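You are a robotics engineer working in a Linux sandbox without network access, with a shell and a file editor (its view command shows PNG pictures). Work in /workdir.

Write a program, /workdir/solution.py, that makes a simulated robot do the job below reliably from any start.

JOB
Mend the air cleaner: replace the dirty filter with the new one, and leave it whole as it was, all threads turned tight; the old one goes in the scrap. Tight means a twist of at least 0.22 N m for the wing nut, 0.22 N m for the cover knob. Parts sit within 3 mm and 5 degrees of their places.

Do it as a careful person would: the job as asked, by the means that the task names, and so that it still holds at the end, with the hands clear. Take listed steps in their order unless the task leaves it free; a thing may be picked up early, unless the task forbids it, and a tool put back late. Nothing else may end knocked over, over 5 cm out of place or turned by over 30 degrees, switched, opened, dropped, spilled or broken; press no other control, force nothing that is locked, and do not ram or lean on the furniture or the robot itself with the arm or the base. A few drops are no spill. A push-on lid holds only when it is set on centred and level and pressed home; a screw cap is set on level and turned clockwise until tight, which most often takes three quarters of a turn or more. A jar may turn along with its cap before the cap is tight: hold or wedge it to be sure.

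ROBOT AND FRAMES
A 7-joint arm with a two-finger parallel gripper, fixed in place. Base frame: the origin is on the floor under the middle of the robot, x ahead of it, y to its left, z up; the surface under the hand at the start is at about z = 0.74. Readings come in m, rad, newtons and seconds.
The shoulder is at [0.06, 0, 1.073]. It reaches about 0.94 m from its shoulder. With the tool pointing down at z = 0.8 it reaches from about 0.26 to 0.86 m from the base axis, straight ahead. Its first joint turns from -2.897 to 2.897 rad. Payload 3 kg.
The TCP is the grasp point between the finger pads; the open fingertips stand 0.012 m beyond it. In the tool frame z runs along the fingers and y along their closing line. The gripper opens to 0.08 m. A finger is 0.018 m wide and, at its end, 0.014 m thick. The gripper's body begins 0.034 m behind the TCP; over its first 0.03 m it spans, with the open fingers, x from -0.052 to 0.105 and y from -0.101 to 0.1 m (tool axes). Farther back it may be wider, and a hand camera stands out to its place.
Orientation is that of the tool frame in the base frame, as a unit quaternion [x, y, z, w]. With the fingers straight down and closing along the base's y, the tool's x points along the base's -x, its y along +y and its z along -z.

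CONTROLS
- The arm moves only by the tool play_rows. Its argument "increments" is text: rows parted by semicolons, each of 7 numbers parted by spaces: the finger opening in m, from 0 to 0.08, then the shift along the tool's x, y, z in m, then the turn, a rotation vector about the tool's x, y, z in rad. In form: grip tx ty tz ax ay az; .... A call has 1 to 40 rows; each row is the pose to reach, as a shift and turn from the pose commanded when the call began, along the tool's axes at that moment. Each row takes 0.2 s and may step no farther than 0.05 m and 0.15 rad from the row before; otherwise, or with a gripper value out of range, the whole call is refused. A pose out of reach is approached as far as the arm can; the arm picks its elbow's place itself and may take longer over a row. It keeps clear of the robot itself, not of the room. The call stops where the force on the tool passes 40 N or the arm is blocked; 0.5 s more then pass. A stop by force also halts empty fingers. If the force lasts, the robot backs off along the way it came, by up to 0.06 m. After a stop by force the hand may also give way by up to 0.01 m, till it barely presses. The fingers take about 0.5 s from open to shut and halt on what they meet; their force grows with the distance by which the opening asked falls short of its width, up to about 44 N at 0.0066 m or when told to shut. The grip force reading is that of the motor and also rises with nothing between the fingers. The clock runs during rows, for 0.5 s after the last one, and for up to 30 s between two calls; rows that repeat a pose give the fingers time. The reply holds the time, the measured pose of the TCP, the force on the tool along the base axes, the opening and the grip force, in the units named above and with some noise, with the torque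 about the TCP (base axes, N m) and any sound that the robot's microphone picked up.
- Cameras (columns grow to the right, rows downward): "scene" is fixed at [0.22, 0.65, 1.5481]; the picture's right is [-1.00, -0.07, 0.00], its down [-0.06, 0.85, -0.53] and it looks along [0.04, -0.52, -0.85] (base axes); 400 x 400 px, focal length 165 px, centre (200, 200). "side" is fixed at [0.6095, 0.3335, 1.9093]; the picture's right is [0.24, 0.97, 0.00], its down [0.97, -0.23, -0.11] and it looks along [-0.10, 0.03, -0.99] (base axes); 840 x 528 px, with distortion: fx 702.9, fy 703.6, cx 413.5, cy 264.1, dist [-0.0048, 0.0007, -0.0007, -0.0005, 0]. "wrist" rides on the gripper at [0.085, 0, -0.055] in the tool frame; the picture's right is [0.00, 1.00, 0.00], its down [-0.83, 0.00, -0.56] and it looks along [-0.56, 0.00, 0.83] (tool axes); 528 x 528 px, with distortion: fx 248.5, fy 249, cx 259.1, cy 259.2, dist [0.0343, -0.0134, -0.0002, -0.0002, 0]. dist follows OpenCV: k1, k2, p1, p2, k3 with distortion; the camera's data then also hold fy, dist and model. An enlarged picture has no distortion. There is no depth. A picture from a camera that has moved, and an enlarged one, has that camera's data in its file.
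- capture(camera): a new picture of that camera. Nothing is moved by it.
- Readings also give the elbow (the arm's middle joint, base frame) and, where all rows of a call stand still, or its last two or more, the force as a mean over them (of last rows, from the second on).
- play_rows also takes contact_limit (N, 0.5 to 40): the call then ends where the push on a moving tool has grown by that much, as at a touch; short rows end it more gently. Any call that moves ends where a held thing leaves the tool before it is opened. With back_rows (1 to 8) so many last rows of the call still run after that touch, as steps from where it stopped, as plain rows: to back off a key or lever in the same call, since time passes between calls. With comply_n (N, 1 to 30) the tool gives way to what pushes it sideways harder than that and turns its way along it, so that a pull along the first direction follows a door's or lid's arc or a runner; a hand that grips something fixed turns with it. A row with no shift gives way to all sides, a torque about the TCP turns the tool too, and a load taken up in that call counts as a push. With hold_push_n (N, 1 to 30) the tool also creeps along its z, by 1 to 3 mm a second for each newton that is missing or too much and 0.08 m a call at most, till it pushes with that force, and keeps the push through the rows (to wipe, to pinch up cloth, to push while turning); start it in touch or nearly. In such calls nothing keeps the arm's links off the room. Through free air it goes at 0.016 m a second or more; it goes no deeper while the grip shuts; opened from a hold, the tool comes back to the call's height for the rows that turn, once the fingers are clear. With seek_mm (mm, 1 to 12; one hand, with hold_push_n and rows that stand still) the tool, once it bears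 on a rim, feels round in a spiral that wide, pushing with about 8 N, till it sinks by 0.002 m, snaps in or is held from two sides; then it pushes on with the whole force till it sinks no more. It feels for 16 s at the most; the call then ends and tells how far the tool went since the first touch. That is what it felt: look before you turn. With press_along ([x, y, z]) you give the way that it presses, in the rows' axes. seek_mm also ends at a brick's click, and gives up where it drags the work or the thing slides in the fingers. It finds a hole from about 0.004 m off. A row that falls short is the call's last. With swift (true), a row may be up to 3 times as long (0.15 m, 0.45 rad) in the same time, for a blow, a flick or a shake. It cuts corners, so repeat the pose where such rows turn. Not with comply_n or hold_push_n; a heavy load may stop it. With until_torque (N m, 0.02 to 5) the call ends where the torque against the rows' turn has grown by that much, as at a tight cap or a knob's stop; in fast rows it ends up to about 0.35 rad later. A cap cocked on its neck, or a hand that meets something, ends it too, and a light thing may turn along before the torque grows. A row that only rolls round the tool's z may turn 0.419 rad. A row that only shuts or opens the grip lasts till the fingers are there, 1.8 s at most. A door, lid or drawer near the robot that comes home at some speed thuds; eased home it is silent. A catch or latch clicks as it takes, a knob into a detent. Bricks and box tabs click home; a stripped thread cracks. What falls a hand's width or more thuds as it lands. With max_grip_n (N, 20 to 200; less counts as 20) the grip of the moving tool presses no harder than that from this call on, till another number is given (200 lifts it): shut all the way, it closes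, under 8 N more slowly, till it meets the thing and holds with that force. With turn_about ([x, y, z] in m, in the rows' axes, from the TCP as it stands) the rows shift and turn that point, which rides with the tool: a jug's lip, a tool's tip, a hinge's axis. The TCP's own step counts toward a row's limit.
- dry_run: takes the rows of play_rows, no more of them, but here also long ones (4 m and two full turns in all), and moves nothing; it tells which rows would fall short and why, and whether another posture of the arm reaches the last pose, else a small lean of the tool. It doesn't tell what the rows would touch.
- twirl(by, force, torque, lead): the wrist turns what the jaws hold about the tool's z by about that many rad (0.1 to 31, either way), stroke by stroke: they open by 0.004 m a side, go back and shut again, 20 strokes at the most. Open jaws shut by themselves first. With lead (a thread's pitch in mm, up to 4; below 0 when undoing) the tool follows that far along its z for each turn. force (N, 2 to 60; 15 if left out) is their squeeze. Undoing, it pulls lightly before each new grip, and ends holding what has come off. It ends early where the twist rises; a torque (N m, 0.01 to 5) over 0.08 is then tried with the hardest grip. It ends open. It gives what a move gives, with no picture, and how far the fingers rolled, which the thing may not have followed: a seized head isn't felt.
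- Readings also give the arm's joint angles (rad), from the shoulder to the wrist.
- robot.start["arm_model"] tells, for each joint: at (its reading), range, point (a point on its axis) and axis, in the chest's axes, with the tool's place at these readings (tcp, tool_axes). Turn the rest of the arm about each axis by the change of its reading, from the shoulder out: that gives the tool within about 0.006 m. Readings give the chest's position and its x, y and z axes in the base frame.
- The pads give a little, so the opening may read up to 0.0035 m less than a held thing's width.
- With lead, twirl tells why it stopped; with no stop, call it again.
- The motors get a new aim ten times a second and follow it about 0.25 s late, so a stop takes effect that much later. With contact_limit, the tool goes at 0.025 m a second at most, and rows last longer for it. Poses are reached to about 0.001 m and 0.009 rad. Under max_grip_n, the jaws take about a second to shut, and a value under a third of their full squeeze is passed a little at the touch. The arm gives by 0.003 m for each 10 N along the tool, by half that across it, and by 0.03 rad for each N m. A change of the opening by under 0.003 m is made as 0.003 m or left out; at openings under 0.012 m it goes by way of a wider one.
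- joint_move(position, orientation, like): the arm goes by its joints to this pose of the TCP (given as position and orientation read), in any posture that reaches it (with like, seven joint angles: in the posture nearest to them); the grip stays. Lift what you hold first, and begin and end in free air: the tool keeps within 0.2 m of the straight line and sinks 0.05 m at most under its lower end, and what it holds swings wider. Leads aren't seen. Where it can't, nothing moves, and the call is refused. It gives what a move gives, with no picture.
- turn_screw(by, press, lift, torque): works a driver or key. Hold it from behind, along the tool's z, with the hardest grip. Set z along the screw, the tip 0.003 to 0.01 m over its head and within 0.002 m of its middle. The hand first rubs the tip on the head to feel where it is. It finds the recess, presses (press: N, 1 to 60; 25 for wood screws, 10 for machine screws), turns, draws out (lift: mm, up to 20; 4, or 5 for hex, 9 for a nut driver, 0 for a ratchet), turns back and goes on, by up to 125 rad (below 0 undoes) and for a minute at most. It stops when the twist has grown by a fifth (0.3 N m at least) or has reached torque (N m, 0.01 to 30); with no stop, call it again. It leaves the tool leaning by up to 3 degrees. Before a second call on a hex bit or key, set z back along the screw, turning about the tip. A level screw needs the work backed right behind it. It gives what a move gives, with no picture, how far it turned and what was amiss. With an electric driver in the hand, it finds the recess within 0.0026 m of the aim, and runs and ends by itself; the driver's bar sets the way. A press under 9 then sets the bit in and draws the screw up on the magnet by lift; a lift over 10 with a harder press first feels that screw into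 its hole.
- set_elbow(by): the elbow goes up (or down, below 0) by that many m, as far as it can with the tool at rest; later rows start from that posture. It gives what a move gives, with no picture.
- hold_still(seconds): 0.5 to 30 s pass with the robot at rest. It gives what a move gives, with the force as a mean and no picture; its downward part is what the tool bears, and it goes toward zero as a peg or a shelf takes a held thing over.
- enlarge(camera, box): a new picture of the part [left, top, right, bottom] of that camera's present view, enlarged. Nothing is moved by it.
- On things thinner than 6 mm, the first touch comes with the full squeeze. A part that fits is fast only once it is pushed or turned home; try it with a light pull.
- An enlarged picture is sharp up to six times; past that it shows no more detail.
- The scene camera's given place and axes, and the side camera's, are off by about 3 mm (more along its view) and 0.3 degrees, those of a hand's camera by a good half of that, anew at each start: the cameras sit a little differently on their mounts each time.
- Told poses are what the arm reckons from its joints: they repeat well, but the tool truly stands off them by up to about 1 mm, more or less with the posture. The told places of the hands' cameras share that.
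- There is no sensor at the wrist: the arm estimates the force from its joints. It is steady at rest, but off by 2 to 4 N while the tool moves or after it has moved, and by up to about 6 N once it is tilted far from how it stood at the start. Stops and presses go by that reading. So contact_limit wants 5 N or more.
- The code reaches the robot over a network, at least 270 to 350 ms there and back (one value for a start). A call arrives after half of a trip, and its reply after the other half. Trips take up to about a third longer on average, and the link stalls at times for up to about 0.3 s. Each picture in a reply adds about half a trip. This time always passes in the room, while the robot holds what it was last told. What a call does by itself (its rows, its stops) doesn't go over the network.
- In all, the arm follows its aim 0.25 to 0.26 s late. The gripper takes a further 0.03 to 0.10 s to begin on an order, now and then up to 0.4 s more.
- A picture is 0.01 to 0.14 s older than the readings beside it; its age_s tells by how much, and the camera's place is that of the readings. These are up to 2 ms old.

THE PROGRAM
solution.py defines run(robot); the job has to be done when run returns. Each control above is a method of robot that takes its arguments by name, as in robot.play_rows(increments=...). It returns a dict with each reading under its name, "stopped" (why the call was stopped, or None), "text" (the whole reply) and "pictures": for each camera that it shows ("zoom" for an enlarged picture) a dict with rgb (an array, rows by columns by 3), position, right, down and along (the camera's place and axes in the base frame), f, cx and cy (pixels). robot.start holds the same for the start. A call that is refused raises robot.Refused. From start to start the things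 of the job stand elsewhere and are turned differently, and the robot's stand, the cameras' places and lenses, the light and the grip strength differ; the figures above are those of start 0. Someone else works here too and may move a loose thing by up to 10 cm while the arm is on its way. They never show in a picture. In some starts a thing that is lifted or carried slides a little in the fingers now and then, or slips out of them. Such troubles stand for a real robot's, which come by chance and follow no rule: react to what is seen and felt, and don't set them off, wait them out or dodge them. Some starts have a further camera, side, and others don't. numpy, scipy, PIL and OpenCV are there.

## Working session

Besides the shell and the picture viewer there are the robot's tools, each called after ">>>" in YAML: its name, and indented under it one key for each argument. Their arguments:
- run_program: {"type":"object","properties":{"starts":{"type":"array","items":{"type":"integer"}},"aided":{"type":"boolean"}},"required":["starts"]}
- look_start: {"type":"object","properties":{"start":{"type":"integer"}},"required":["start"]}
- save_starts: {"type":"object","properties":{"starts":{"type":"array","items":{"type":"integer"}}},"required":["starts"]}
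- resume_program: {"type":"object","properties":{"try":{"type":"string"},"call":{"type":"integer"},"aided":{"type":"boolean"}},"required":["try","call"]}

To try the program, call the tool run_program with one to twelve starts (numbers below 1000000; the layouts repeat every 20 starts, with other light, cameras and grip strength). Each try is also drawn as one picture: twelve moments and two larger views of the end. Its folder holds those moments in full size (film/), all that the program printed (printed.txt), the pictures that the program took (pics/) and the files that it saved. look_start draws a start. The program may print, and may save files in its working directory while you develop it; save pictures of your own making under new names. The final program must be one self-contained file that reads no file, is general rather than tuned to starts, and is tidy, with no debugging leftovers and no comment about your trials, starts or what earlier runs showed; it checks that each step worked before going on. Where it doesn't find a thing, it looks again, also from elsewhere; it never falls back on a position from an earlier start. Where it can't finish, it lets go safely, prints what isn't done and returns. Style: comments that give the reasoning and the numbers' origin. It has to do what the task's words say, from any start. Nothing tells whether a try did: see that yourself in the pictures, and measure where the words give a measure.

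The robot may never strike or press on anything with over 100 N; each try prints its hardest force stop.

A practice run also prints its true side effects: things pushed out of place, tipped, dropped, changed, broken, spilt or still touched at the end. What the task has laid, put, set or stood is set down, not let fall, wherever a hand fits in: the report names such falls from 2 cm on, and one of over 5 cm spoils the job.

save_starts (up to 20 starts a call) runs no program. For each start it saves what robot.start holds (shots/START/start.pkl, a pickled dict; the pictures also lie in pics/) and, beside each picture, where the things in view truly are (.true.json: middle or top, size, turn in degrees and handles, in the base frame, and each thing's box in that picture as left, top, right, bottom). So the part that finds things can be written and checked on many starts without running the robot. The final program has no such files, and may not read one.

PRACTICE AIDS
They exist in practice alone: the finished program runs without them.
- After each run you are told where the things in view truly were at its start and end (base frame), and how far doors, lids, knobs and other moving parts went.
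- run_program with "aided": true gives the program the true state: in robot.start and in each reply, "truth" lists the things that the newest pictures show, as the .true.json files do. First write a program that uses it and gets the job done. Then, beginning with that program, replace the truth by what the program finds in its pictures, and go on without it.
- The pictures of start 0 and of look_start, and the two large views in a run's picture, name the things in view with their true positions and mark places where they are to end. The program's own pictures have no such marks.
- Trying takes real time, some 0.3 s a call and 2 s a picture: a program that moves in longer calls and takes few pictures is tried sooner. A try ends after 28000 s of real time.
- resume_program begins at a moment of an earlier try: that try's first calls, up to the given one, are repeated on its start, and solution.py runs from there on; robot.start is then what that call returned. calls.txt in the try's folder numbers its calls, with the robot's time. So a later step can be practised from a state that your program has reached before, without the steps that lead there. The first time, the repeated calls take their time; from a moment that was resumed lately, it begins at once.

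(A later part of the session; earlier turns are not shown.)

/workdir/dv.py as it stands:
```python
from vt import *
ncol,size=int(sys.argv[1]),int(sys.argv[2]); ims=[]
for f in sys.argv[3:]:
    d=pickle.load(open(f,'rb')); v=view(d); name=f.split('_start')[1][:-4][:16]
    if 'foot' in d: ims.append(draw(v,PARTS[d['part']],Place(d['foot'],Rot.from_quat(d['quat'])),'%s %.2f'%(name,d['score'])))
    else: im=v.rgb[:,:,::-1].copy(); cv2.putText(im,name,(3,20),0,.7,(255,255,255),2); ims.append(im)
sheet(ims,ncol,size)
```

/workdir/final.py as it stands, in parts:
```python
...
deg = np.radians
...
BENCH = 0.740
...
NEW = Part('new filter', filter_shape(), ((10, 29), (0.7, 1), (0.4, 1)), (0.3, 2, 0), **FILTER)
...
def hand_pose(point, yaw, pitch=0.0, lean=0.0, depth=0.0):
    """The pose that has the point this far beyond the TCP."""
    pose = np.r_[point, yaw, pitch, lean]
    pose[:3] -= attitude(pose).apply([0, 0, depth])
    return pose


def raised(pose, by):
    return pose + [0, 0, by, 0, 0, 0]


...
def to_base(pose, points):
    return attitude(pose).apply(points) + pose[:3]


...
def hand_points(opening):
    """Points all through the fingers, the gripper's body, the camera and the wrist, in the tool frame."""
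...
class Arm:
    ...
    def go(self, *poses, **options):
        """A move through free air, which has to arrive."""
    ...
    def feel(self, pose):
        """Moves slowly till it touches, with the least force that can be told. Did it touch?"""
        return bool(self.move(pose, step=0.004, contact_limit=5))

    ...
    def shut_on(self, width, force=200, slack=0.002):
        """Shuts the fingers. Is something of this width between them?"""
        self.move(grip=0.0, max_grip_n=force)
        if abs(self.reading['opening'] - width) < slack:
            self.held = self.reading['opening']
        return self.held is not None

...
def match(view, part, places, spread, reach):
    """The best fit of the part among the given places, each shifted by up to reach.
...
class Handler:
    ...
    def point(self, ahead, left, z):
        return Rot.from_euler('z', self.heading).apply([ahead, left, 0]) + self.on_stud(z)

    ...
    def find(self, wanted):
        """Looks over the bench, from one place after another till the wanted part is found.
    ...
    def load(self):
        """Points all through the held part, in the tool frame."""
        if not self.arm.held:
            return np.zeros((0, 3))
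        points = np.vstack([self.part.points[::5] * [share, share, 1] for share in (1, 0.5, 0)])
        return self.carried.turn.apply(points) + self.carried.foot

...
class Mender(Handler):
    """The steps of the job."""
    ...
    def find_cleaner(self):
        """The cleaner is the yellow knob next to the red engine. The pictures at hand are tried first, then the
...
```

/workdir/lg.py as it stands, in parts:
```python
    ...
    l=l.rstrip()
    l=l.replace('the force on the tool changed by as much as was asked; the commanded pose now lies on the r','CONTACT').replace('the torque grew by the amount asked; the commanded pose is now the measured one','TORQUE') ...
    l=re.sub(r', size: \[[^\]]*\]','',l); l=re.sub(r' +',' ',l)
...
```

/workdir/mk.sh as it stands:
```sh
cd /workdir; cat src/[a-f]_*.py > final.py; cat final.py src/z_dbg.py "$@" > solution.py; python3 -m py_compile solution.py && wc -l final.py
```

```bash
cd /workdir && sed -i "s/print('\\\\n' \* 1500)/print(' ' * 1400)/" t_drop.py && cat > sm.py <<'E'
import sys,re
# summary of a log: python3 sm.py file from to
L=[l.rstrip() for l in open(sys.argv[1]) if l.strip()]
a,b=(float(x) for x in sys.argv[2:4]); full=len(sys.argv)>4; t=0; last=None; out=[]
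for l in L:
    m=re.match(r'\s+(\d+\.\d) \[',l)
    if m: t=float(m[1])
    if not a<=t<=b: continue
    l=l.replace('the force on the tool changed by as much as was asked; the commanded pose now lies on the r','CONTACT').replace('stopped in ','').replace("'",'').replace('contact_limit','cl').replace('max_grip_n','mg')
    l=re.sub(r' +',' ',l)
    if m and not full and not re.search(r'row \d|mg|cl:',l): continue
    if m: l=re.sub(r' F \[.*?\] Tz \S+','',l)
    if l.startswith('FIT') and not full:
        if float(re.search(r'score (\S+)',l)[1])<.5: continue
    if l.startswith(('NOREACH','STEP find')) : continue
    if l.startswith('DRY'):
        l='DRY '+l[l.find('('):][:80]
        if last=='DRY' and not full: continue
    last=l[:3]; print(l[:170])
E
for s in 0 2 5 8 13 16; do echo == $s; python3 - <<E
import re
t=0;last=''
for l in open('runs/029_start$s/printed.txt'):
    m=re.match(r'\s+(\d+\.\d) \[',l)
    if m: t=float(m[1])
    if re.match(r'DROPPED|[a-z ]+: ',l):
        l=l.strip()
        if l!=last: print(int(t),l[:70],end=' | ')
        last=l
E
echo; done | cut -c1-1500
```

```text
== 0
100 DROPPED new filter tilt 180 [0.411 0.12  0.753] | 186 DROPPED new filter tilt 2 [0.398 0.184 0.755] | 400 DROPPED cover knob tilt 178 [0.415 0.268 0.75 ] | 414 cover knob: the fingers did not get it | 596 DROPPED cover knob tilt 178 [0.505 0.299 0.751] | 610 cover knob: the fingers did not get it | 897 DROPPED filter cover tilt 0 [0.425 0.103 0.77 ] | 928 DROPPED filter cover tilt 118 [0.417 0.265 0.776] | 928 filter cover: a move was refused (row 11 steps farther than a row can; | 951 filter cover: something is in the way of the fingers | 1026 DROPPED filter cover tilt 0 [0.4   0.168 0.771] | 1256 DROPPED wing nut tilt 89 [0.446 0.226 0.748] | 1256 wing nut: no pose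 of the hand reaches it | 
== 2
73 DROPPED new filter tilt 1 [0.442 0.156 0.753] | 106 DROPPED new filter tilt 2 [0.432 0.064 0.755] | 321 DROPPED cover knob tilt 178 [0.435 0.159 0.751] | 415 DROPPED cover knob tilt 2 [0.447 0.13  0.737] | 450 DROPPED cover knob tilt 3 [0.395 0.009 0.738] | 553 DROPPED filter cover tilt 119 [0.444 0.15  0.776] | 568 filter cover: something is in the way of the fingers | 642 DROPPED filter cover tilt 1 [0.464 0.024 0.771] | 649 filter cover: it is not where it was | 686 DROPPED filter cover tilt 177 [0.489 0.144 0.77 ] | 722 wing nut: it is out of reach | 
== 5
70 DROPPED new filter tilt 2 [0.327 0.391 0.756] | 101 DROPPED new filter tilt 3 [0.299 0.52  0.755] | 300 DROPPED cover knob tilt 57 [0.263 0.507 0.755] | 355 DROPPED cover knob tilt 55 [0.191 0.469 0.751] | 413 DROPPED cover knob tilt 178 [0.229 0.491 0.752] | 469 cover knob: no pose of the hand reaches it | 489 filter cover: no pose of the hand reaches it | 498 wing nut: it is out of reach | 
== 8
71 DROPPED new filter tilt 1 [0.225 0.548 0.754] | 80 new filter: it is not where it was | 122 DROPPED new filter tilt 1 [0.253 0.582 0.754] | 342 DROPPED cover knob tilt 55 [0.325 0.566 0.755] | 349 cover knob: the hand did not arrive (out of reach) | 387 cover knob: something is in the way of the fingers | 517 filter cover: it is not where it was | 657 DROPPED filter cover tilt 177 [0.228 0.546 0.771] | 731 wing nut: it is out of reach | 
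== 13
68 DROPPED new filter tilt 1 [0.275 0.539 0.754] | 98 DROPPED new filter tilt 1 [0.303 0.587 0.754] | 298 DROPPED cover knob tilt 56 [0.33  0.655 0.753] | 354 DROPPED cover knob tilt 57 [0.333 0.511 0.753] | 433 DROPPED cover knob tilt 56 [0.297 0.573 0.756] | 440 cover knob: it is not where it was | 558 DROPPED filter cover tilt 117 [0.232 0.505 0.776] | 570 filter cover: something is in the way of the fingers | 597 filter cover: a move was refused (row 9 steps farther than a row can;  | 619 filter cover: a move was refused (row 8 steps farther than a row can;  | 641 filter cover: a move was refused (row 9 steps farther than a row can;  | 663 filter cover: a move was refused (row 8 steps farther than a row can;  | 866 DROPPED wing nut tilt 120 [0.338 0.459 0.746] | 866 wing nut: no pose of the hand reaches it | 
== 16
61 try: return _play(self, inc, goal, **opt) | 199 cover knob: the hand did not arrive (out of reach) | 259 DROPPED cover knob tilt 178 [0.359 0.667 0.751] | 280 cover knob: the hand did not arrive (out of reach) | 290 cover knob: something is in the way of setting it down | 300 cover knob: it slipped in the fingers | 316 cover knob: it is not where it was | 340 cover knob: the fingers did not get it | 447 DROPPED cover knob tilt 54 [0.385 0.513 0.752] | 505 DROPPED cover knob tilt 55 [0.4   0.412 0.751] | 518 cover knob: something is in the way of the fingers | 634 DROPPED filter cover tilt 177 [0.368 0.568 0.771] | 727 DROPPED filter cover tilt 177 [0.356 0.586 0.771] | 770 filter cover: something is in the way of the fingers | 1005 DROPPED filter cover tilt 0 [0.381 0.496 0.771] | 1228 DROPPED wing nut tilt 1 [0.316 0.551 0.749] | 1427 DROPPED wing nut tilt 90 [0.441 0.614 0.748] | 1427 wing nut: no pose of the hand reaches it | 1869 wing nut: the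 hand did not arrive (stopped in row 24: the force on the | 2061 wing nut: no pose of the hand reaches it | 2521 wing nut: the hand did not arrive (stopped in row 14: the force on the | 2738 wing nut: no pose of the hand reaches it | 
```

```bash
cd /workdir && python3 sm.py runs/029_start0/printed.txt 400 470; echo ....;  python3 sm.py runs/029_start0/printed.txt 928 990; echo ==2; python3 sm.py runs/029_start2/printed.txt 686 722 | head -24
```

```text
FIT 51 cover knob 8 score 0.72 [0.4143 0.2674 0.7627] tilt 178.3 ERR [-0.5 -0.3 -2.3] truetilt 180 yaw 0
DROPPED cover knob tilt 178 [0.415 0.268 0.75 ]
CHOSE [0.414 0.267 0.765] [ 60. -30. 0.] room 0.024
FIT 52 cover knob 4 score 0.72 [0.4147 0.2685 0.7641] tilt 179.2 ERR [-0.4 0.4 -0.9] truetilt 180 yaw 0
 413.6 [0.4146 0.2685 0.7647] [ 57.7 -30. 0.3] {cl: 5} -> [0.4148, 0.269, 0.7649] g 0.0376 0.1
 414.9 [0.4146 0.2685 0.7647] [ 57.7 -30. 0.3] {mg: 200} -> [0.4145, 0.2688, 0.7651] g 0.034 43.4
cover knob: the fingers did not get it
FIT 54 cover knob 4 score 0.71 [0.4144 0.2678 0.762 ] tilt 178.4 ERR [ 0.6 0.1 -3. ] truetilt 180 yaw 0
CHOSE [0.414 0.268 0.765] [ 30. -30. -1.] room 0.015
FIT 55 cover knob 4 score 0.77 [0.4148 0.2686 0.764 ] tilt 178.9 ERR [ 0.6 0.6 -1. ] truetilt 180 yaw 0
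 434.8 [0.4148 0.2686 0.7647] [ 27.5 -30. -0.2] {cl: 5} -> [0.4149, 0.2687, 0.7651] g 0.0378 0.1
 436.1 [0.4148 0.2686 0.7647] [ 27.5 -30. -0.2] {mg: 200} -> [0.415, 0.2688, 0.7649] g 0.0338 44.3
cover knob: the fingers did not get it
FIT 57 cover knob 4 score 0.74 [0.4142 0.2679 0.7621] tilt 178.3 ERR [ 0.4 0.2 -2.9] truetilt 180 yaw 0
CHOSE [0.414 0.268 0.765] [ 91. -30. 1.] room 0.015
FIT 58 cover knob 4 score 0.75 [0.4136 0.2697 0.7641] tilt 179.1 ERR [-0.5 1.5 -0.9] truetilt 180 yaw 0
 455.8 [0.4136 0.2697 0.7647] [ 87.4 -30. -0.3] {cl: 5} -> [0.4138, 0.2699, 0.7652] g 0.0382 0.0
 457.1 [0.4136 0.2697 0.7647] [ 87.4 -30. -0.3] {mg: 200} -> [0.4137, 0.2701, 0.7651] g 0.0338 43.2
cover knob: the fingers did not get it
FIT 60 cover knob 4 score 0.72 [0.4143 0.2678 0.7615] tilt 178.4 ERR [ 0.5 0.1 -3.5] truetilt 180 yaw 0
CHOSE [0.414 0.268 0.759] [60. -5. 0.] room 0.023
....
FIT 133 filter cover 48 score 0.72 [0.4064 0.2377 0.7916] tilt 117.7 ERR [-0. -0.1 -1.8] truetilt 120 yaw 0
DROPPED filter cover tilt 118 [0.417 0.265 0.776]
CHOSE [0.425 0.286 0.769] [67. 45. 11.] room -0.011
filter cover: a move was refused (row 11 steps farther than a row can; nothing moved)
FIT 135 filter cover 1 score 0.67 [0.4066 0.2376 0.7914] tilt 117.8 ERR [ 0. -0.1 -2. ] truetilt 120 yaw 0
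FIT 137 filter cover 48 score 0.71 [0.4065 0.2377 0.7915] tilt 117.7 ERR [ 0. -0.1 -1.8] truetilt 120 yaw 0
CHOSE [0.425 0.286 0.77 ] [ 75. 40. -15.] room -0.011
FIT 138 filter cover 1 score 0.76 [0.4047 0.2378 0.7934] tilt 119.4 ERR [-1.4 -0.6 -0.8] truetilt 120 yaw 0
 949.8 [0.4243 0.2853 0.7685] [ 70.7 40. -14.1] {cl: 5} -> [0.4278, 0.2901, 0.7745] g 0.0739 0.1 row 9: CONTACTo
 951.2 [0.4243 0.2853 0.7685] [ 70.7 40. -14.1] {cl: 5} -> [0.4278, 0.2895, 0.7744] g 0.0739 0.1 row 3: CONTACTo
filter cover: something is in the way of the fingers
FIT 142 filter cover 48 score 0.69 [0.3755 0.3858 0.7919] tilt 119.2 ERR [ 0.2 0.9 -2.2] truetilt 120 yaw 0
CHOSE [0.414 0.352 0.771] [-34. 45. -13.] room -0.010
FIT 143 filter cover 1 score 0.83 [0.374 0.3846 0.7944] tilt 119.5 ERR [-1.1 -0. 0.2] truetilt 120 yaw 0
 972.5 [0.4131 0.3513 0.7719] [-36. 45. -13.8] {cl: 5} -> [0.4133, 0.3515, 0.7724] g 0.0739 0.0
 974.3 [0.4131 0.3513 0.7719] [-36. 45. -13.8] {mg: 200} -> [0.4131, 0.3515, 0.772] g 0.0521 43.8
FIT 144 filter cover 7 score 0.71 [0.3711 0.3881 0.7957] tilt 119.8 ERR [-0.9 0.7 -0.2] truetilt 121 yaw 0
INHAND [56.6 -0.5 23.3] [-74.5 0.2]
CHOSE [0.412 0.141 0.819] [-34. -35. 0.] room 0.045
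FIT 145 filter cover 7 score 0.72 [0.385 0.1599 0.7881] tilt 39.4 ERR [-0.8 -0.2 -0.4] truetilt 40 yaw 0
INHAND [56.6 -0.3 23.3] [-74.5 0.4]
 984.6 [0.4115 0.1404 0.8072] [-36. -35. 0.] {cl: 5} -> [0.4113, 0.1405, 0.8169] g 0.0521 43.9 row 8: CONTACTo
DRY (row 8: the arm would meet the robots body; short by 0.006 m and 0.035 rad; anot
==2
FIT 108 filter cover 2 score 0.72 [0.4906 0.1448 0.8028] tilt 177.2 ERR [ 2.2 -1.9 -3.1] truetilt 180 yaw 0
DROPPED filter cover tilt 177 [0.489 0.144 0.77 ]
CHOSE [0.491 0.187 0.798] [ 1. -35. 2.] room 0.011
FIT 109 filter cover 1 score 0.80 [0.489 0.1446 0.8058] tilt 179.6 ERR [ 1.8 -1.6 -0.2] truetilt 180 yaw 0
 698.2 [0.4899 0.1866 0.8016] [ -1.1 -35. 0.3] {cl: 5} -> [0.4896, 0.1863, 0.8014] g 0.0223 0.1
 699.5 [0.4899 0.1866 0.8016] [ -1.1 -35. 0.3] {mg: 200} -> [0.49, 0.1871, 0.8017] g 0.0028 27.9
FIT 110 filter cover 7 score 0.83 [0.4917 0.1464 0.806 ] tilt 179.4 ERR [ 0.6 -0.9 -0. ] truetilt 180 yaw 0
INHAND [ -4.5 -40.7 -1.7] [144.7 -0.2]
CHOSE [0.355 0.057 0.786] [135. 55. 0.] room 0.053
FIT 111 filter cover 7 score 0.87 [0.3814 0.0878 0.803 ] tilt 90.0 ERR [ 0.1 0.9 -1. ] truetilt 90 yaw 0
INHAND [ -4.2 -40.7 -1.5] [144.8 0.3]
 710.4 [0.3548 0.0572 0.7741] [133.9 55. 0. ] {cl: 5} -> [0.3553, 0.0566, 0.785] g 0.0028 28.2 row 8: CONTACTo
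DRY (row 1: the arm would meet the robots
EXC "solution.py", line 1037, in let_go
 self.find(part)
 ~~~~~~~~~^^^^^^
 File "solution.py", line 1427, in g
 r = f(self, *a, **k)
 File "solution.py", line 832, in find
 raise GiveUp(the %s is nowhere to be seen % wanted.name)
<run_path>.GiveUp: the filter cover is nowhere to be seen
```

```bash
cd /workdir && python3 - <<'E'
import pickle,json,glob,numpy as np
s=pickle.load(open(glob.glob('shots/0/start.pkl')[0],'rb')); print([k for k in s]); 
am=s['arm_model']; print(json.dumps(am,default=lambda x:np.round(x,3).tolist())[:1300])
o=[]
for i in range(20):
    for f in glob.glob('shots/%d/pics/*.true.json'%i)[:3]:
        t=json.load(open(f)); t=t if isinstance(t,list) else t.get('things',t)
        c=[x for x in t if x['name']=='filter cover']
        if c: c=c[0]; p=c.get('centre') or c.get('middle'); o.append((i,round(c['yaw']+90-np.degrees(np.arctan2(p[1],p[0]))),round(np.hypot(*p[:2]),2))); break
print(o)
E
python3 dv.py 4 340 runs/029_start0/d194* runs/029_start13/d164* runs/029_start16/d774* $(ls runs/029_start8/d0*knob* | tail -1)  $(ls runs/029_start0/d19*wide* | tail -1) $(ls runs/029_start16/d77*wide* | head -1)  $(ls runs/029_start8/d05*wide* | head -1); python3 - <<'E'
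from vt import *
for f in glob.glob('runs/029_start0/d194*')+glob.glob('runs/029_start13/d164*'):
    d=pickle.load(open(f,'rb')); print(Rot.from_quat(d['quat']).apply([0,1,0]),[t for t in d['truth'] if t['name']=='wing nut'])
E
```

```text
['stopped', 'text', 'time_s', 'position', 'orientation', 'force', 'ft_torque', 'opening', 'grip_force', 'joint angles', 'elbow', 'chest position', 'chest axes', 'pictures', 'arm_model']
{"at": [0.27646, -0.54035, 0.04049, 2.38377, 0.02217, 1.29818, 0.30404], "range": [[-2.86234, 2.86234], [-1.72788, 1.72788], [-2.86234, 2.86234], [0.10472, 3.03687], [-2.86234, 2.86234], [-0.57596, 3.12414], [-3.64774, 2.07694]], "point": [[0.06, 0.0, 0.0], [0.06, 0.0, 0.0], [-0.0964, -0.0444, 0.271], [-0.0293, -0.0219, 0.3134], [0.344, 0.0977, 0.2893], [0.344, 0.0977, 0.2893], [0.4279, 0.1242, 0.1823]], "axis": [[0.0, 0.0, 1.0], [-0.273, 0.962, 0.0], [-0.495, -0.1405, 0.8575], [-0.3061, 0.9518, -0.0208], [0.9184, 0.2895, -0.2695], [-0.3005, 0.9538, 0.0006], [-0.0004, 0.0005, -1.0]], "slides": [false, false, false, false, false, false, false], "tcp": [0.4279, 0.1242, 0.0823], "tool_axes": [[-1.0, -0.0011, 0.0004], [-0.0011, 1.0, 0.0005], [-0.0004, 0.0005, -1.0]]}
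[(0, -19, np.float64(0.61)), (1, -4, np.float64(0.78)), (2, -10, np.float64(0.58)), (3, -13, np.float64(0.69)), (4, -9, np.float64(0.63)), (5, -8, np.float64(0.68)), (6, -12, np.float64(0.74)), (7, -5, np.float64(0.63)), (8, -13, np.float64(0.69)), (9, -4, np.float64(0.68)), (10, -9, np.float64(0.63)), (11, -11, np.float64(0.79)), (12, -15, np.float64(0.59)), (13, -8, np.float64(0.73)), (14, -7, np.float64(0.78)), (15, -15, np.float64(0.75)), (16, -7, np.float64(0.78)), (17, -4, np.float64(0.68)), (18, -13, np.float64(0.64)), (19, -13, np.float64(0.64))]
[ 0.94349458 -0.22662007  0.24178777] [{'name': 'wing nut', 'centre': [0.447, 0.226, 0.748], 'size': [0.04, 0.016, 0.018], 'yaw': -14.0, 'tilt': 90, 'foot_top_z': [0.734, 0.761]}]
[-0.91219131 -0.40943388 -0.01645972] [{'name': 'wing nut', 'centre': [0.338, 0.459, 0.746], 'size': [0.04, 0.016, 0.018], 'yaw': 25.0, 'tilt': 122, 'foot_top_z': [0.735, 0.758]}]
```

View /workdir/v.png

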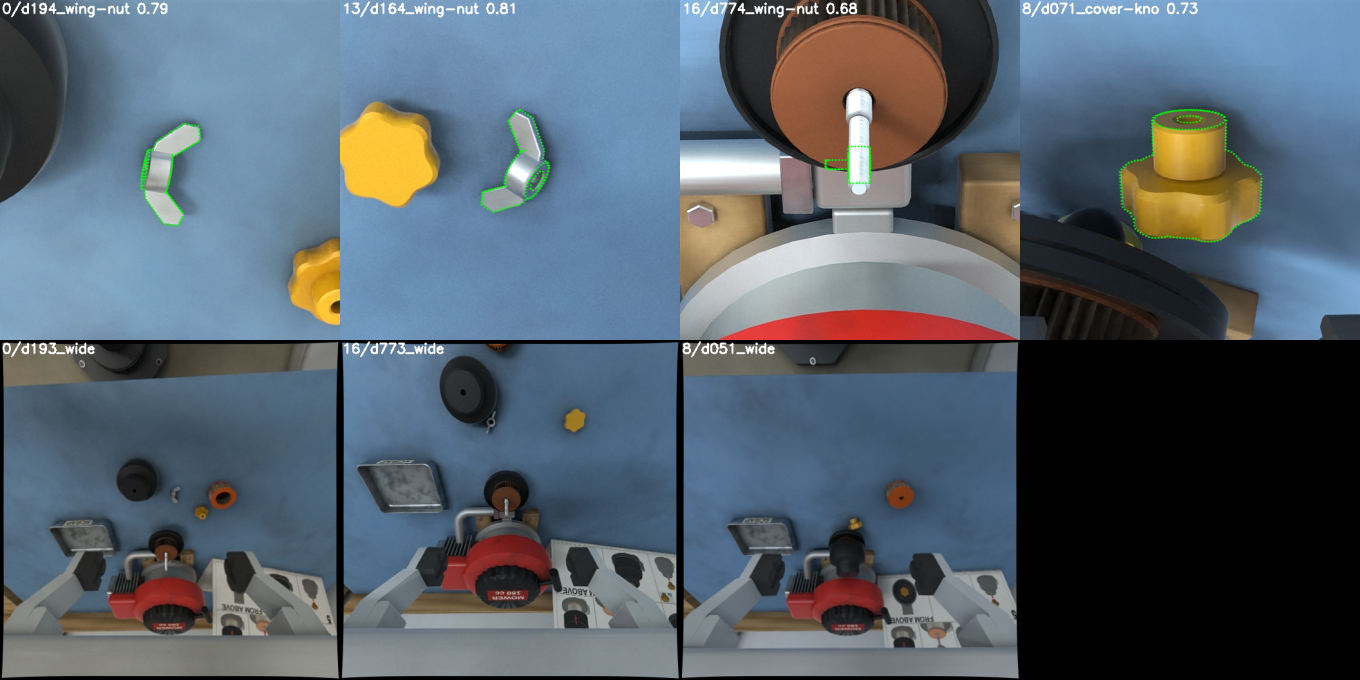

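```bash
cd /workdir && cat > t_geo.py <<'E'

def run(robot):
    m = Mender(robot); arm = m.arm
    m.find_cleaner(); m.find(NEW)
    R = []
    for g, p, l in [(.056,0,0),(.02,0,0),(.056,-20,0),(.056,-30,0),(.056,-40,0),(.056,-50,0),(.056,-60,0),(.056,20,0),(.056,35,0),(.056,45,0),(.056,55,0),(.056,65,0),(.056,75,0),(.02,55,0),(.056,0,15),(.056,0,30),(.056,0,45),(.056,40,15),(.056,-25,15)]:
        pose = hand_pose(m.point(-.19, -0.05, 0.74), m.heading + deg(90), deg(p), deg(l))
        model = BENCH - to_base(pose, hand_points(g))[:, 2].min()
        try:
            arm.go(raised(pose, 0.10), grip=g); arm.go(raised(pose, model + .012))
            arm.feel(raised(pose, .002)); a = arm.reading['position'][2]
            arm.feel(raised(pose, .002)); b = arm.reading['position'][2]
            R.append('g%.3f p%d l%d model %.1f got %.1f %.1f q %s' % (g, p, l, model * 1000, (a - BENCH) * 1000, (b - BENCH) * 1000, np.round(arm.reading['joint angles'][4:6], 1)))
            arm.go(raised(pose, 0.10))
        except Trouble as e: R.append('p%d %s' % (p, e))
    print(' ' * 500); print('\n'.join(R))
E
sh mk.sh t_geo.py
```

```text
1418 final.py
```

>>> run_program:
  starts: [6]
  aided: true

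```text
start 6: the program ran to its end; ended at 156 s after 110 calls; force stops 1, the hardest at 40 N; side effects: none; picture: runs/030_start6/film.png
truly, at the start (base frame, m): filter middle [0.282, 0.734, 0.756], turned 54.0 degrees; filter cover middle [0.407, 0.619, 0.817], turned -45.0 degrees; cover knob middle [0.407, 0.619, 0.862], turned -45.0 degrees; scrap top [0.566, 0.46, 0.744], turned -45.0 degrees; scrap tray middle [0.566, 0.46, 0.755], turned -45.0 degrees
truly, at the end (base frame, m): filter middle [0.282, 0.734, 0.756], turned 54.0 degrees; filter cover middle [0.407, 0.619, 0.817], turned -45.0 degrees; cover knob middle [0.407, 0.619, 0.862], turned -45.0 degrees; scrap top [0.566, 0.46, 0.744], turned -45.0 degrees; scrap tray middle [0.566, 0.46, 0.755], turned -45.0 degrees
101 0.4496 0.84  ] [134.9  40.   15. ]  -> [0.3103, 0.4493, 0.8397] F [-1.1, 2.8, -0.3] Tz -0.19 g 0.0559 0.2  
    149.9 [0.3101 0.4496 0.84  ] [134.9 -25.   15. ]  -> [0.3108, 0.4491, 0.8399] F [-0.2, 0.6, -1.6] Tz 0.19 g 0.0559 0.1  
    151.1 [0.3101 0.4496 0.7771] [134.9 -25.   15. ]  -> [0.3096, 0.4499, 0.7764] F [-1.1, 0.9, -0.4] Tz 0.15 g 0.0559 0.0  
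    152.9 [0.3101 0.4496 0.742 ] [134.9 -25.   15. ] {'contact_limit': 5} -> [0.3097, 0.4496, 0.7644] F [-0.2, -0.3, -1.1] Tz 0.13 g 0.0559 0.8 stopped in row 5: the force on the tool changed by as much as was asked; the commanded pose now lies on the ro 
    154.1 [0.3101 0.4496 0.742 ] [134.9 -25.   15. ] {'contact_limit': 5} -> [0.3097, 0.4494, 0.7643] F [0.1, 0.2, 0.4] Tz 0.16 g 0.0559 0.1 stopped in row 2: the force on the tool changed by as much as was asked; the commanded pose now lies on the ro 
    155.3 [0.3101 0.4496 0.84  ] [134.9 -25.   15. ]  -> [0.3095, 0.4493, 0.8393] F [-1.2, 1.2, -0.7] Tz 0.09 g 0.0559 0.0  
                                                                                                                                                                                                                                                                                                                                                                                                                                                                                                                    
g0.056 p0 l0 model 12.0 got 12.2 12.3 q [-0.3  0.3]
g0.020 p0 l0 model 12.0 got 12.3 12.5 q [-0.4  0.3]
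g0.056 p-20 l0 model 14.4 got 14.7 14.5 q [0.2 0.2]
g0.056 p-30 l0 model 23.1 got 15.2 15.1 q [0.3 0.2]
g0.056 p-40 l0 model 41.4 got 23.8 23.5 q [0.4 0.3]
g0.056 p-50 l0 model 58.6 got 41.8 41.7 q [0.5 0.4]
g0.056 p-60 l0 model 73.9 got 59.6 59.5 q [0.5 0.5]
g0.056 p20 l0 model 14.4 got 14.5 14.5 q [-0.7  0.6]
g0.056 p35 l0 model 15.0 got 14.9 14.9 q [-0.8  0.9]
g0.056 p45 l0 model 14.8 got 14.7 14.7 q [-0.9  1.1]
g0.056 p55 l0 model 23.1 got 16.3 16.3 q [-0.9  1.3]
g0.056 p65 l0 model 32.8 got 27.8 27.8 q [-0.9  1.5]
g0.056 p75 l0 model 41.4 got 38.0 38.0 q [-1.   1.7]
g0.020 p55 l0 model 23.1 got 16.6 16.7 q [-0.9  1.3]
g0.056 p0 l15 model 23.5 got 22.6 22.6 q [-1.1  0. ]
g0.056 p0 l30 model 33.4 got 31.5 31.5 q [-2.3  0.1]
g0.056 p0 l45 model 47.4 got 40.5 40.5 q [-2.6  0.5]
g0.056 p40 l15 model 28.3 got 23.2 23.3 q [-1.1  0.8]
g0.056 p-25 l15 model 25.1 got 24.4 24.3 q [-0.4 -0.2]
```

```bash
cd /workdir && ls && cat mk.sh && cat src/a_head.py src/b_parts.py src/c_arm.py
```

```text
__pycache__
base.py
camerr.pkl
cat.py
col.py
dm.py
dv.py
ed.py
final.py
lg.py
m_side.png
m_wrist.png
mk.sh
mont.py
old
pics
runs
scale.py
shots
sm.py
solution.py
src
start0
t1.txt
t2.py
t2.txt
t_before.txt
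t_col.py
t_drop.py
t_geo.py
t_ident.py
t_match.py
t_start.py
t_tray.py
t_x.py
t_y.py
tools.py
topview.py
tune.py
tune2.py
tune3.py
tune4.py
v.png
v2.png
vis.py
vt.py
cd /workdir; cat src/[a-f]_*.py > final.py; cat final.py src/z_dbg.py "$@" > solution.py; python3 -m py_compile solution.py && wc -l final.py
"""Changes the filter of an engine's air cleaner.

The cover knob, the cover, the wing nut and the dirty filter come off the stud in turn. The
dirty filter goes in the scrap tray, and the cleaner is built up again with the new one.
Parts are found by their colours and then placed exactly by fitting their outlines to enlarged
wrist pictures. Every move onto a part or a seat ends by touch, and every step is checked by
touch or sight and tried again if it failed.

Lengths are in m and angles in rad unless noted.
"""
from contextlib import suppress
from dataclasses import dataclass
from functools import lru_cache
from itertools import chain, product

import cv2
import numpy as np
from numpy.lib.stride_tricks import sliding_window_view
from scipy.ndimage import map_coordinates
from scipy.spatial.transform import Rotation as Rot

deg = np.radians
UP = np.array([0.0, 0.0, 1.0])

# Heights over the floor, and places in the cleaner's frame, measured on the engine.
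BENCH = 0.740
STUD_TOP = 0.860
ENGINE_TOP = 0.905
SHROUD_AHEAD = 0.175    # from the stud to the middle of the engine's red shroud
TRAY_LEFT = -0.225      # the scrap tray stands beside the cleaner; it is looked for from there
TRAY_FLOOR = 0.744


class Trouble(Exception):
    """A step did not work; it may be tried again."""


class GiveUp(Exception):
    """The job cannot be finished."""


def wrap(angle, period=2 * np.pi):
    return (angle + period / 2) % period - period / 2


def azimuth(point):
    return np.arctan2(point[1], point[0])


def apart(a, b):
    """The distance of two points as seen from above."""
    return np.hypot(a[0] - b[0], a[1] - b[1])


# ---------------------------------------------------------------------------------------------
# The parts. A shape is a list of convex solids and a list of faces whose edges show inside the
# outline. They are given in mm, as measured in enlarged pictures, with the origin in the
# middle of the part's foot and z along its hole.

def ring(radius, z, x=0.0, y=0.0):
    angle = np.linspace(0, 2 * np.pi, 48, endpoint=False)
    return np.c_[x + radius * np.cos(angle), y + radius * np.sin(angle), np.full(48, z)] / 1000


def lathe(*profile, x=0.0, y=0.0):
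    return np.vstack([ring(radius, z, x, y) for radius, z in profile])


def knob_shape():
    def disc(radius, **centre):
        return lathe((radius - 1.5, 12.7), (radius, 14.2), (radius, 23.5), (radius - 1.5, 25), **centre)
    lobes = [disc(5.6, x=12.5 * np.cos(angle), y=12.5 * np.sin(angle)) for angle in deg(np.arange(0, 360, 60))]
    return [lathe((9, 0), (9, 12.7)), disc(15.6)] + lobes, [ring(8.7, 0), ring(3, 0)]


def cover_shape():
    solids = [lathe((43.5, 0), (43.2, 31), (41.3, 37.7), (27, 45)), lathe((27, 45), (24.5, 65.5), (24, 66))]
    return solids, [ring(41.3, 37.7), ring(24, 66), ring(3.5, 66), ring(43.2, 0)]


def filter_shape():
    solids = [lathe((27, 0), (28.2, 1), (28.2, 3.6)), lathe((27.3, 3.6), (27.3, 26.4)),
              lathe((28.2, 26.4), (28.2, 29.8), (27.1, 32))]
    return solids, [ring(4.5, 32), ring(28.2, 26.4), ring(17.5, 0), ring(28.2, 3.6)]


def nut_shape():
    def wing(side, corners):
        return np.array([[x, side * y, z] for y, z in corners for x in (-1.6, 1.6)]) / 1000
    edge = [(6.6, 8.5), (15, 18), (19.7, 16.6), (19.7, 11.1), (11.1, 2.4), (6.6, 1.2)]
    solids = [lathe((7.6, 0), (7.6, 9)), wing(1, edge), wing(-1, edge)]
    backs = [wing(side, edge[i:i + 2]) for side in (-1, 1) for i in (0, 1)]
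    return solids, backs + [ring(7.5, 9), ring(5, 9), ring(7.3, 0), ring(4, 0)]


def tray_shape():
    def rim(radius, z):
        return np.vstack([ring(radius, z, x, y)[::3] for x in (-50, 50) for y in (-65, 65)])
    return [np.vstack([rim(6, 0), rim(10, 30)])], [rim(10, 30)]


@dataclass
class Grip:
    height: float           # how far over its foot the fingers take a part
    width: float            # the opening that is read when it is held there
    gape: float             # the opening that passes it with about 0.01 m to spare on each side
    aside: float = 0.0      # how far off its axis, along the closing line


@dataclass(eq=False)
class Part:
    name: str
    shape: tuple
    colour: tuple           # ranges of hue (degrees), saturation and value; None for bare metal
    layers: tuple           # how much brightness, redness and greenness tell its edges
    spins: tuple = (0,)     # the turns about its axis (degrees) that give different outlines
    tilts: tuple = ()       # the tilts (degrees) at which it may lie when toppled
    rolls: tuple = (0,)     # and its turns about its axis then
    seat: float = 0.0       # the height of its foot in the assembled cleaner
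    grip: Grip = None
    inverted: Grip = None   # the grip for when it stands on its head
    pitch: float = 0.0      # how far the hand has to be tipped to take it off its seat
    depth: float = 0.0      # how far beyond the TCP its axis then crosses the fingers
    thread: float = 0.0     # how far it rises on its thread before it is free

    def __post_init__(self):
        self.points = np.vstack(self.shape[0])
        self.height = self.points[:, 2].max()
        self.radius = np.hypot(*self.points[:, :2].T).max()


RED = (-12, 9), (0.4, 1), (0.2, 1)
KNOB = Part('cover knob', knob_shape(), ((31, 55), (0.52, 1), (0.35, 1)), (0, 1, 3), range(0, 60, 15), (65, 90), (0, 30),
            seat=0.850, grip=Grip(0.021, 0.0347, 0.054), inverted=Grip(0.002, 0.017, 0.038), thread=0.0056)
# The cover's skirt is wider than the jaws: upside down, it is pinched by its wall.
COVER = Part('filter cover', cover_shape(), ((-180, 180), (0, 0.25), (0, 0.27)), (1, 1, 0), (0,), (90, 120),
             seat=0.784, grip=Grip(0.059, 0.0525, 0.074), inverted=Grip(0.004, 0.0025, 0.022, aside=0.042))
NUT = Part('wing nut', nut_shape(), None, (1, 1.5, 0), range(0, 180, 6), (90, 115), (-18, 0, 18),
           seat=0.816, grip=Grip(0.017, 0.0387, 0.056), inverted=Grip(0.010, 0.0387, 0.056), thread=0.0072)
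# The filter sits so low that a level hand would strike the shroud; tipped, it stays clear.
FILTER = dict(tilts=(90,), seat=0.784, grip=Grip(0.026, 0.055, 0.074), inverted=Grip(0.006, 0.055, 0.074),
              pitch=deg(35), depth=0.005)
OLD = Part('dirty filter', filter_shape(), ((10, 32), (0.3, 0.7), (0.15, 0.62)), (0.3, 2, 0), **FILTER)
NEW = Part('new filter', filter_shape(), ((10, 29), (0.7, 1), (0.4, 1)), (0.3, 2, 0), **FILTER)
TRAY = Part('scrap tray', tray_shape(), ((-180, 180), (0, 0.25), (0.27, 1)), (1, 2, 0), range(0, 180, 6))


LEVEL = deg(6)      # a smaller tilt may be the pictures' error


@dataclass
class Place:
    """Where a part is, and the share of its outline that was seen there."""
    foot: np.ndarray
    turn: Rot
    score: float = 0.0

    @property
    def axis(self):
        return self.turn.apply(UP)

    @property
    def tilt(self):
        return np.arccos(np.clip(self.axis[2], -1, 1))

    @property
    def yaw(self):
        """The yaw of a hand that closes along the part's y, as the wings of the nut lie."""
        return azimuth(self.turn.apply([0, 1, 0])) - np.pi / 2

    def points(self, part):
        return self.turn.apply(part.points) + self.foot

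    def middle(self, part):
        return self.foot + self.axis * part.height / 2

    def grip(self, part):
        return part.inverted if self.tilt > deg(140) else part.grip

    def is_like(self, other):
        return np.linalg.norm(self.foot - other.foot) < 0.012 and np.dot(self.axis, other.axis) > np.cos(deg(15))


def standing(part, foot):
    """The ways in which a part may stand upright at a point."""
    return [Place(np.array(foot, float), Rot.from_euler('z', deg(spin))) for spin in part.spins]


def resting(part, point, turn):
    """A part that rests, turned so, on a surface, with its middle over this point of it."""
    middle = turn.apply(UP) * part.height / 2
    return Place(point - np.r_[middle[:2], turn.apply(part.points)[:, 2].min()], turn)


# ---------------------------------------------------------------------------------------------
# The arm. A pose is [x, y, z, yaw, pitch, lean] of the TCP. With all angles zero the fingers
# point down and close along the base's y. Pitch tips the hand about its closing line, camera
# side down when negative; lean tips it sideways. Yaw is not wrapped, as the wrist cannot wrap.

FINGERS_DOWN = Rot.from_quat([0, 1, 0, 0])
OPEN = 0.08


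def attitude(pose):
    return Rot.from_euler('ZYX', [pose[3], pose[4], -pose[5]]) * FINGERS_DOWN


def hand_pose(point, yaw, pitch=0.0, lean=0.0, depth=0.0):
    """The pose that has the point this far beyond the TCP."""
    pose = np.r_[point, yaw, pitch, lean]
    pose[:3] -= attitude(pose).apply([0, 0, depth])
    return pose


def raised(pose, by):
    return pose + [0, 0, by, 0, 0, 0]


def backed(pose, by):
    """The pose drawn back along the fingers."""
    return hand_pose(pose[:3], *pose[3:], depth=by)


def upright_pitch(axis):
    """The pitch of the hand that sets this axis of the tool frame upright."""
    return np.arctan2(axis[0], -axis[2])


def to_base(pose, points):
    return attitude(pose).apply(points) + pose[:3]


def to_tool(pose, points):
    return attitude(pose).inv().apply(points - pose[:3])


def split(start, poses, step, turn=0.145):
    """Poses from start on through the given ones, at most a step and a turn apart."""
    rows = []
    for pose in poses:
        change = pose - start
        count = int(np.ceil(max(np.linalg.norm(change[:3]) / step, np.linalg.norm(change[3:]) / turn, 1)))
        rows += [start + change * k / count for k in range(1, count + 1)]
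        start = pose
    return rows


def finger(side, opening):
    """Corners in the tool frame that enclose a finger, as the wrist camera sees it."""
    sections = (0.0105, -0.001, 0.0135), (0.0105, 0.016, 0.0135), (0.012, -0.001, -0.034), (0.016, 0.035, -0.034)
    return np.array([[x, side * (opening / 2 + y), z] for half, y, z in sections for x in (-half, half)])


@lru_cache
def hand_points(opening):
    """Points all through the fingers, the gripper's body, the camera and the wrist, in the tool frame."""
    boxes = [((-0.009, 0.009), (side * opening / 2, side * (opening / 2 + 0.018)), (-0.034, 0.012)) for side in (-1, 1)]
    boxes += [((-0.052, 0.052), (-0.101, 0.101), (-0.10, -0.034)),
              ((0.052, 0.105), (-0.035, 0.035), (-0.08, -0.034)),
              ((-0.05, 0.05), (-0.05, 0.05), (-0.25, -0.10))]
    grids = [np.meshgrid(*[np.linspace(a, b, 2 + int(abs(b - a) / 0.015)) for a, b in box]) for box in boxes]
    return np.vstack([np.stack(grid, -1).reshape(-1, 3) for grid in grids])


class Arm:
    """Plays rows, and keeps track of the commanded pose, from which the rows count."""

    def __init__(self, robot):
        self.robot = robot
        self.reading = robot.start
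        # The wrist's range is centred 45 degrees left of the arm's direction; that unwraps the yaw.
        self.pose = np.r_[0, 0, 0, azimuth(robot.start['position']) + deg(45), 0, 0]
        self.pose = self.measured()
        self.grip = OPEN
        self.held = None    # the opening at which a part is held

    def measured(self):
        yaw, pitch, lean = (Rot.from_quat(self.reading['orientation']) * FINGERS_DOWN.inv()).as_euler('ZYX')
        return np.r_[self.reading['position'], self.pose[3] + wrap(yaw - self.pose[3]), pitch, -lean]

    def text(self, rows):
        lines, last = [], np.zeros(3)
        for row in rows:
            turn = (attitude(self.pose).inv() * attitude(row)).as_rotvec()
            if np.linalg.norm(turn - last) > np.pi:     # past half a turn, go on the long way round
                turn *= 1 - 2 * np.pi / np.linalg.norm(turn)
            lines.append(' '.join('%.5f' % value for value in (self.grip, *to_tool(self.pose, row[:3]), *turn)))
            last = turn
        return ';'.join(lines)

    def play(self, increments, goal, **options):
        """One call of play_rows. Returns why it stopped early, if it did."""
        try:
            self.reading = self.robot.play_rows(increments=increments, **options)
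        except self.robot.Refused as refusal:
            raise Trouble('a move was refused (%s)' % refusal)
        stopped = self.reading['stopped']
        start, self.pose = self.pose, goal
        way = goal - start
        if stopped and "row's line" in stopped and way[:3].any():
            self.pose = start + way * np.dot(self.measured()[:3] - start[:3], way[:3]) / np.dot(way[:3], way[:3])
        elif stopped:
            self.pose = start + way / 2     # the yaw is within half a turn of this one
            self.pose = self.measured()
        if self.held and abs(self.reading['opening'] - self.held) > 0.004:
            # The fingers have closed further: in the air, or on the part where it is thinner.
            self.reading = self.robot.hold_still(seconds=1.5)
            self.held = self.reading['opening'] if self.reading['opening'] > 0.001 else None
            raise Trouble('it slipped in the fingers')
        return stopped

    def move(self, *poses, grip=None, step=0.04, **options):
        """Moves through the poses. Returns why it stopped early, if it did."""
        if grip is not None:
            self.grip = grip
        rows = split(self.pose, poses or [self.pose], step, 0.4 if options.get('swift') else 0.145)
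        for first in range(0, len(rows), 40):
            chunk = rows[first:first + 40]
            stopped = self.play(self.text(chunk), chunk[-1], **options)
            if stopped and 'left the tool' in stopped:
                # The opening shows that nothing was lost (a pushed wing loses touch, too): go on.
                nearest = np.argmin(np.linalg.norm((np.array(chunk) - self.pose) * [1, 1, 1, 0.1, 0.1, 0.1], axis=1))
                return self.move(*rows[min(first + nearest + 1, len(rows) - 1):], step=step, **options)
            if stopped:
                return stopped
        return None

    def go(self, *poses, **options):
        """A move through free air, which has to arrive."""
        stopped = self.move(*poses, **options)
        error = self.measured() - self.pose
        if stopped or np.linalg.norm(error[:3]) > 0.004 or np.abs(error[3:]).max() > 0.05:
            self.pose = self.measured()
            raise Trouble('the hand did not arrive (%s)' % (stopped or 'out of reach'))
        # Sums of many steps drift, and single readings show the joints' friction: blend the two.
        self.pose = self.pose + 0.4 * error

    def feel(self, pose):
        """Moves slowly till it touches, with the least force that can be told. Did it touch?"""
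        return bool(self.move(pose, step=0.004, contact_limit=5))

    def lower(self, pose, beyond=0.0, slack=0.002):
        """Feels its way down to the pose, and lower by beyond. Did it get there?

        An early touch is tried twice, as the force reading alone may wander that much."""
        for _ in range(2):
            self.feel(raised(pose, -beyond))
            if self.pose[2] < pose[2] + slack:
                return True
        return False

    def roll(self, by, grip, **options):
        """Turns the level hand about its axis, after a row that sets the grip."""
        self.grip = grip
        count = int(np.ceil(abs(by) / 0.35))
        rows = ['%.5f 0 0 0 0 0 %.5f' % (grip, -by * k / max(count, 1)) for k in range(count + 1)]
        return self.play(';'.join(rows), self.pose + [0, 0, 0, by, 0, 0], **options)

    def can_follow(self, way):
        rows = way[::-int(np.ceil(len(way) / 40))][::-1]
        try:
            return self.robot.dry_run(increments=self.text(rows))['text'].startswith('every row is in reach')
        except self.robot.Refused:
            return False

    def shut_on(self, width, force=200, slack=0.002):
        """Shuts the fingers. Is something of this width between them?"""
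        self.move(grip=0.0, max_grip_n=force)
        if abs(self.reading['opening'] - width) < slack:
            self.held = self.reading['opening']
        return self.held is not None

    def release(self, opening):
        self.held = None
        self.move(grip=opening)


@dataclass
class Block:
    """An obstacle that stands on the bench: a rectangle, grown by a radius, up to a height."""
    centre: np.ndarray
    top: float
    radius: float = 0.0
    half: tuple = (0.0, 0.0)
    yaw: float = 0.0

    def aside(self, points):
        local = Rot.from_euler('z', -self.yaw).apply(points - self.centre)[:, :2]
        return np.linalg.norm(np.maximum(np.abs(local) - self.half, 0), axis=1) - self.radius


def clearance(points, blocks):
    return min(np.maximum(block.aside(points), points[:, 2] - block.top).min() for block in blocks)


def rise_needed(points, blocks, floor):
    """How far the points must rise to be over the floor, and 0.008 m over blocks within 0.012 m."""
    rises = [np.max(block.top + 0.008 - points[block.aside(points) < 0.012, 2], initial=0) for block in blocks]
    return max(floor - points[:, 2].min(), *rises)
```

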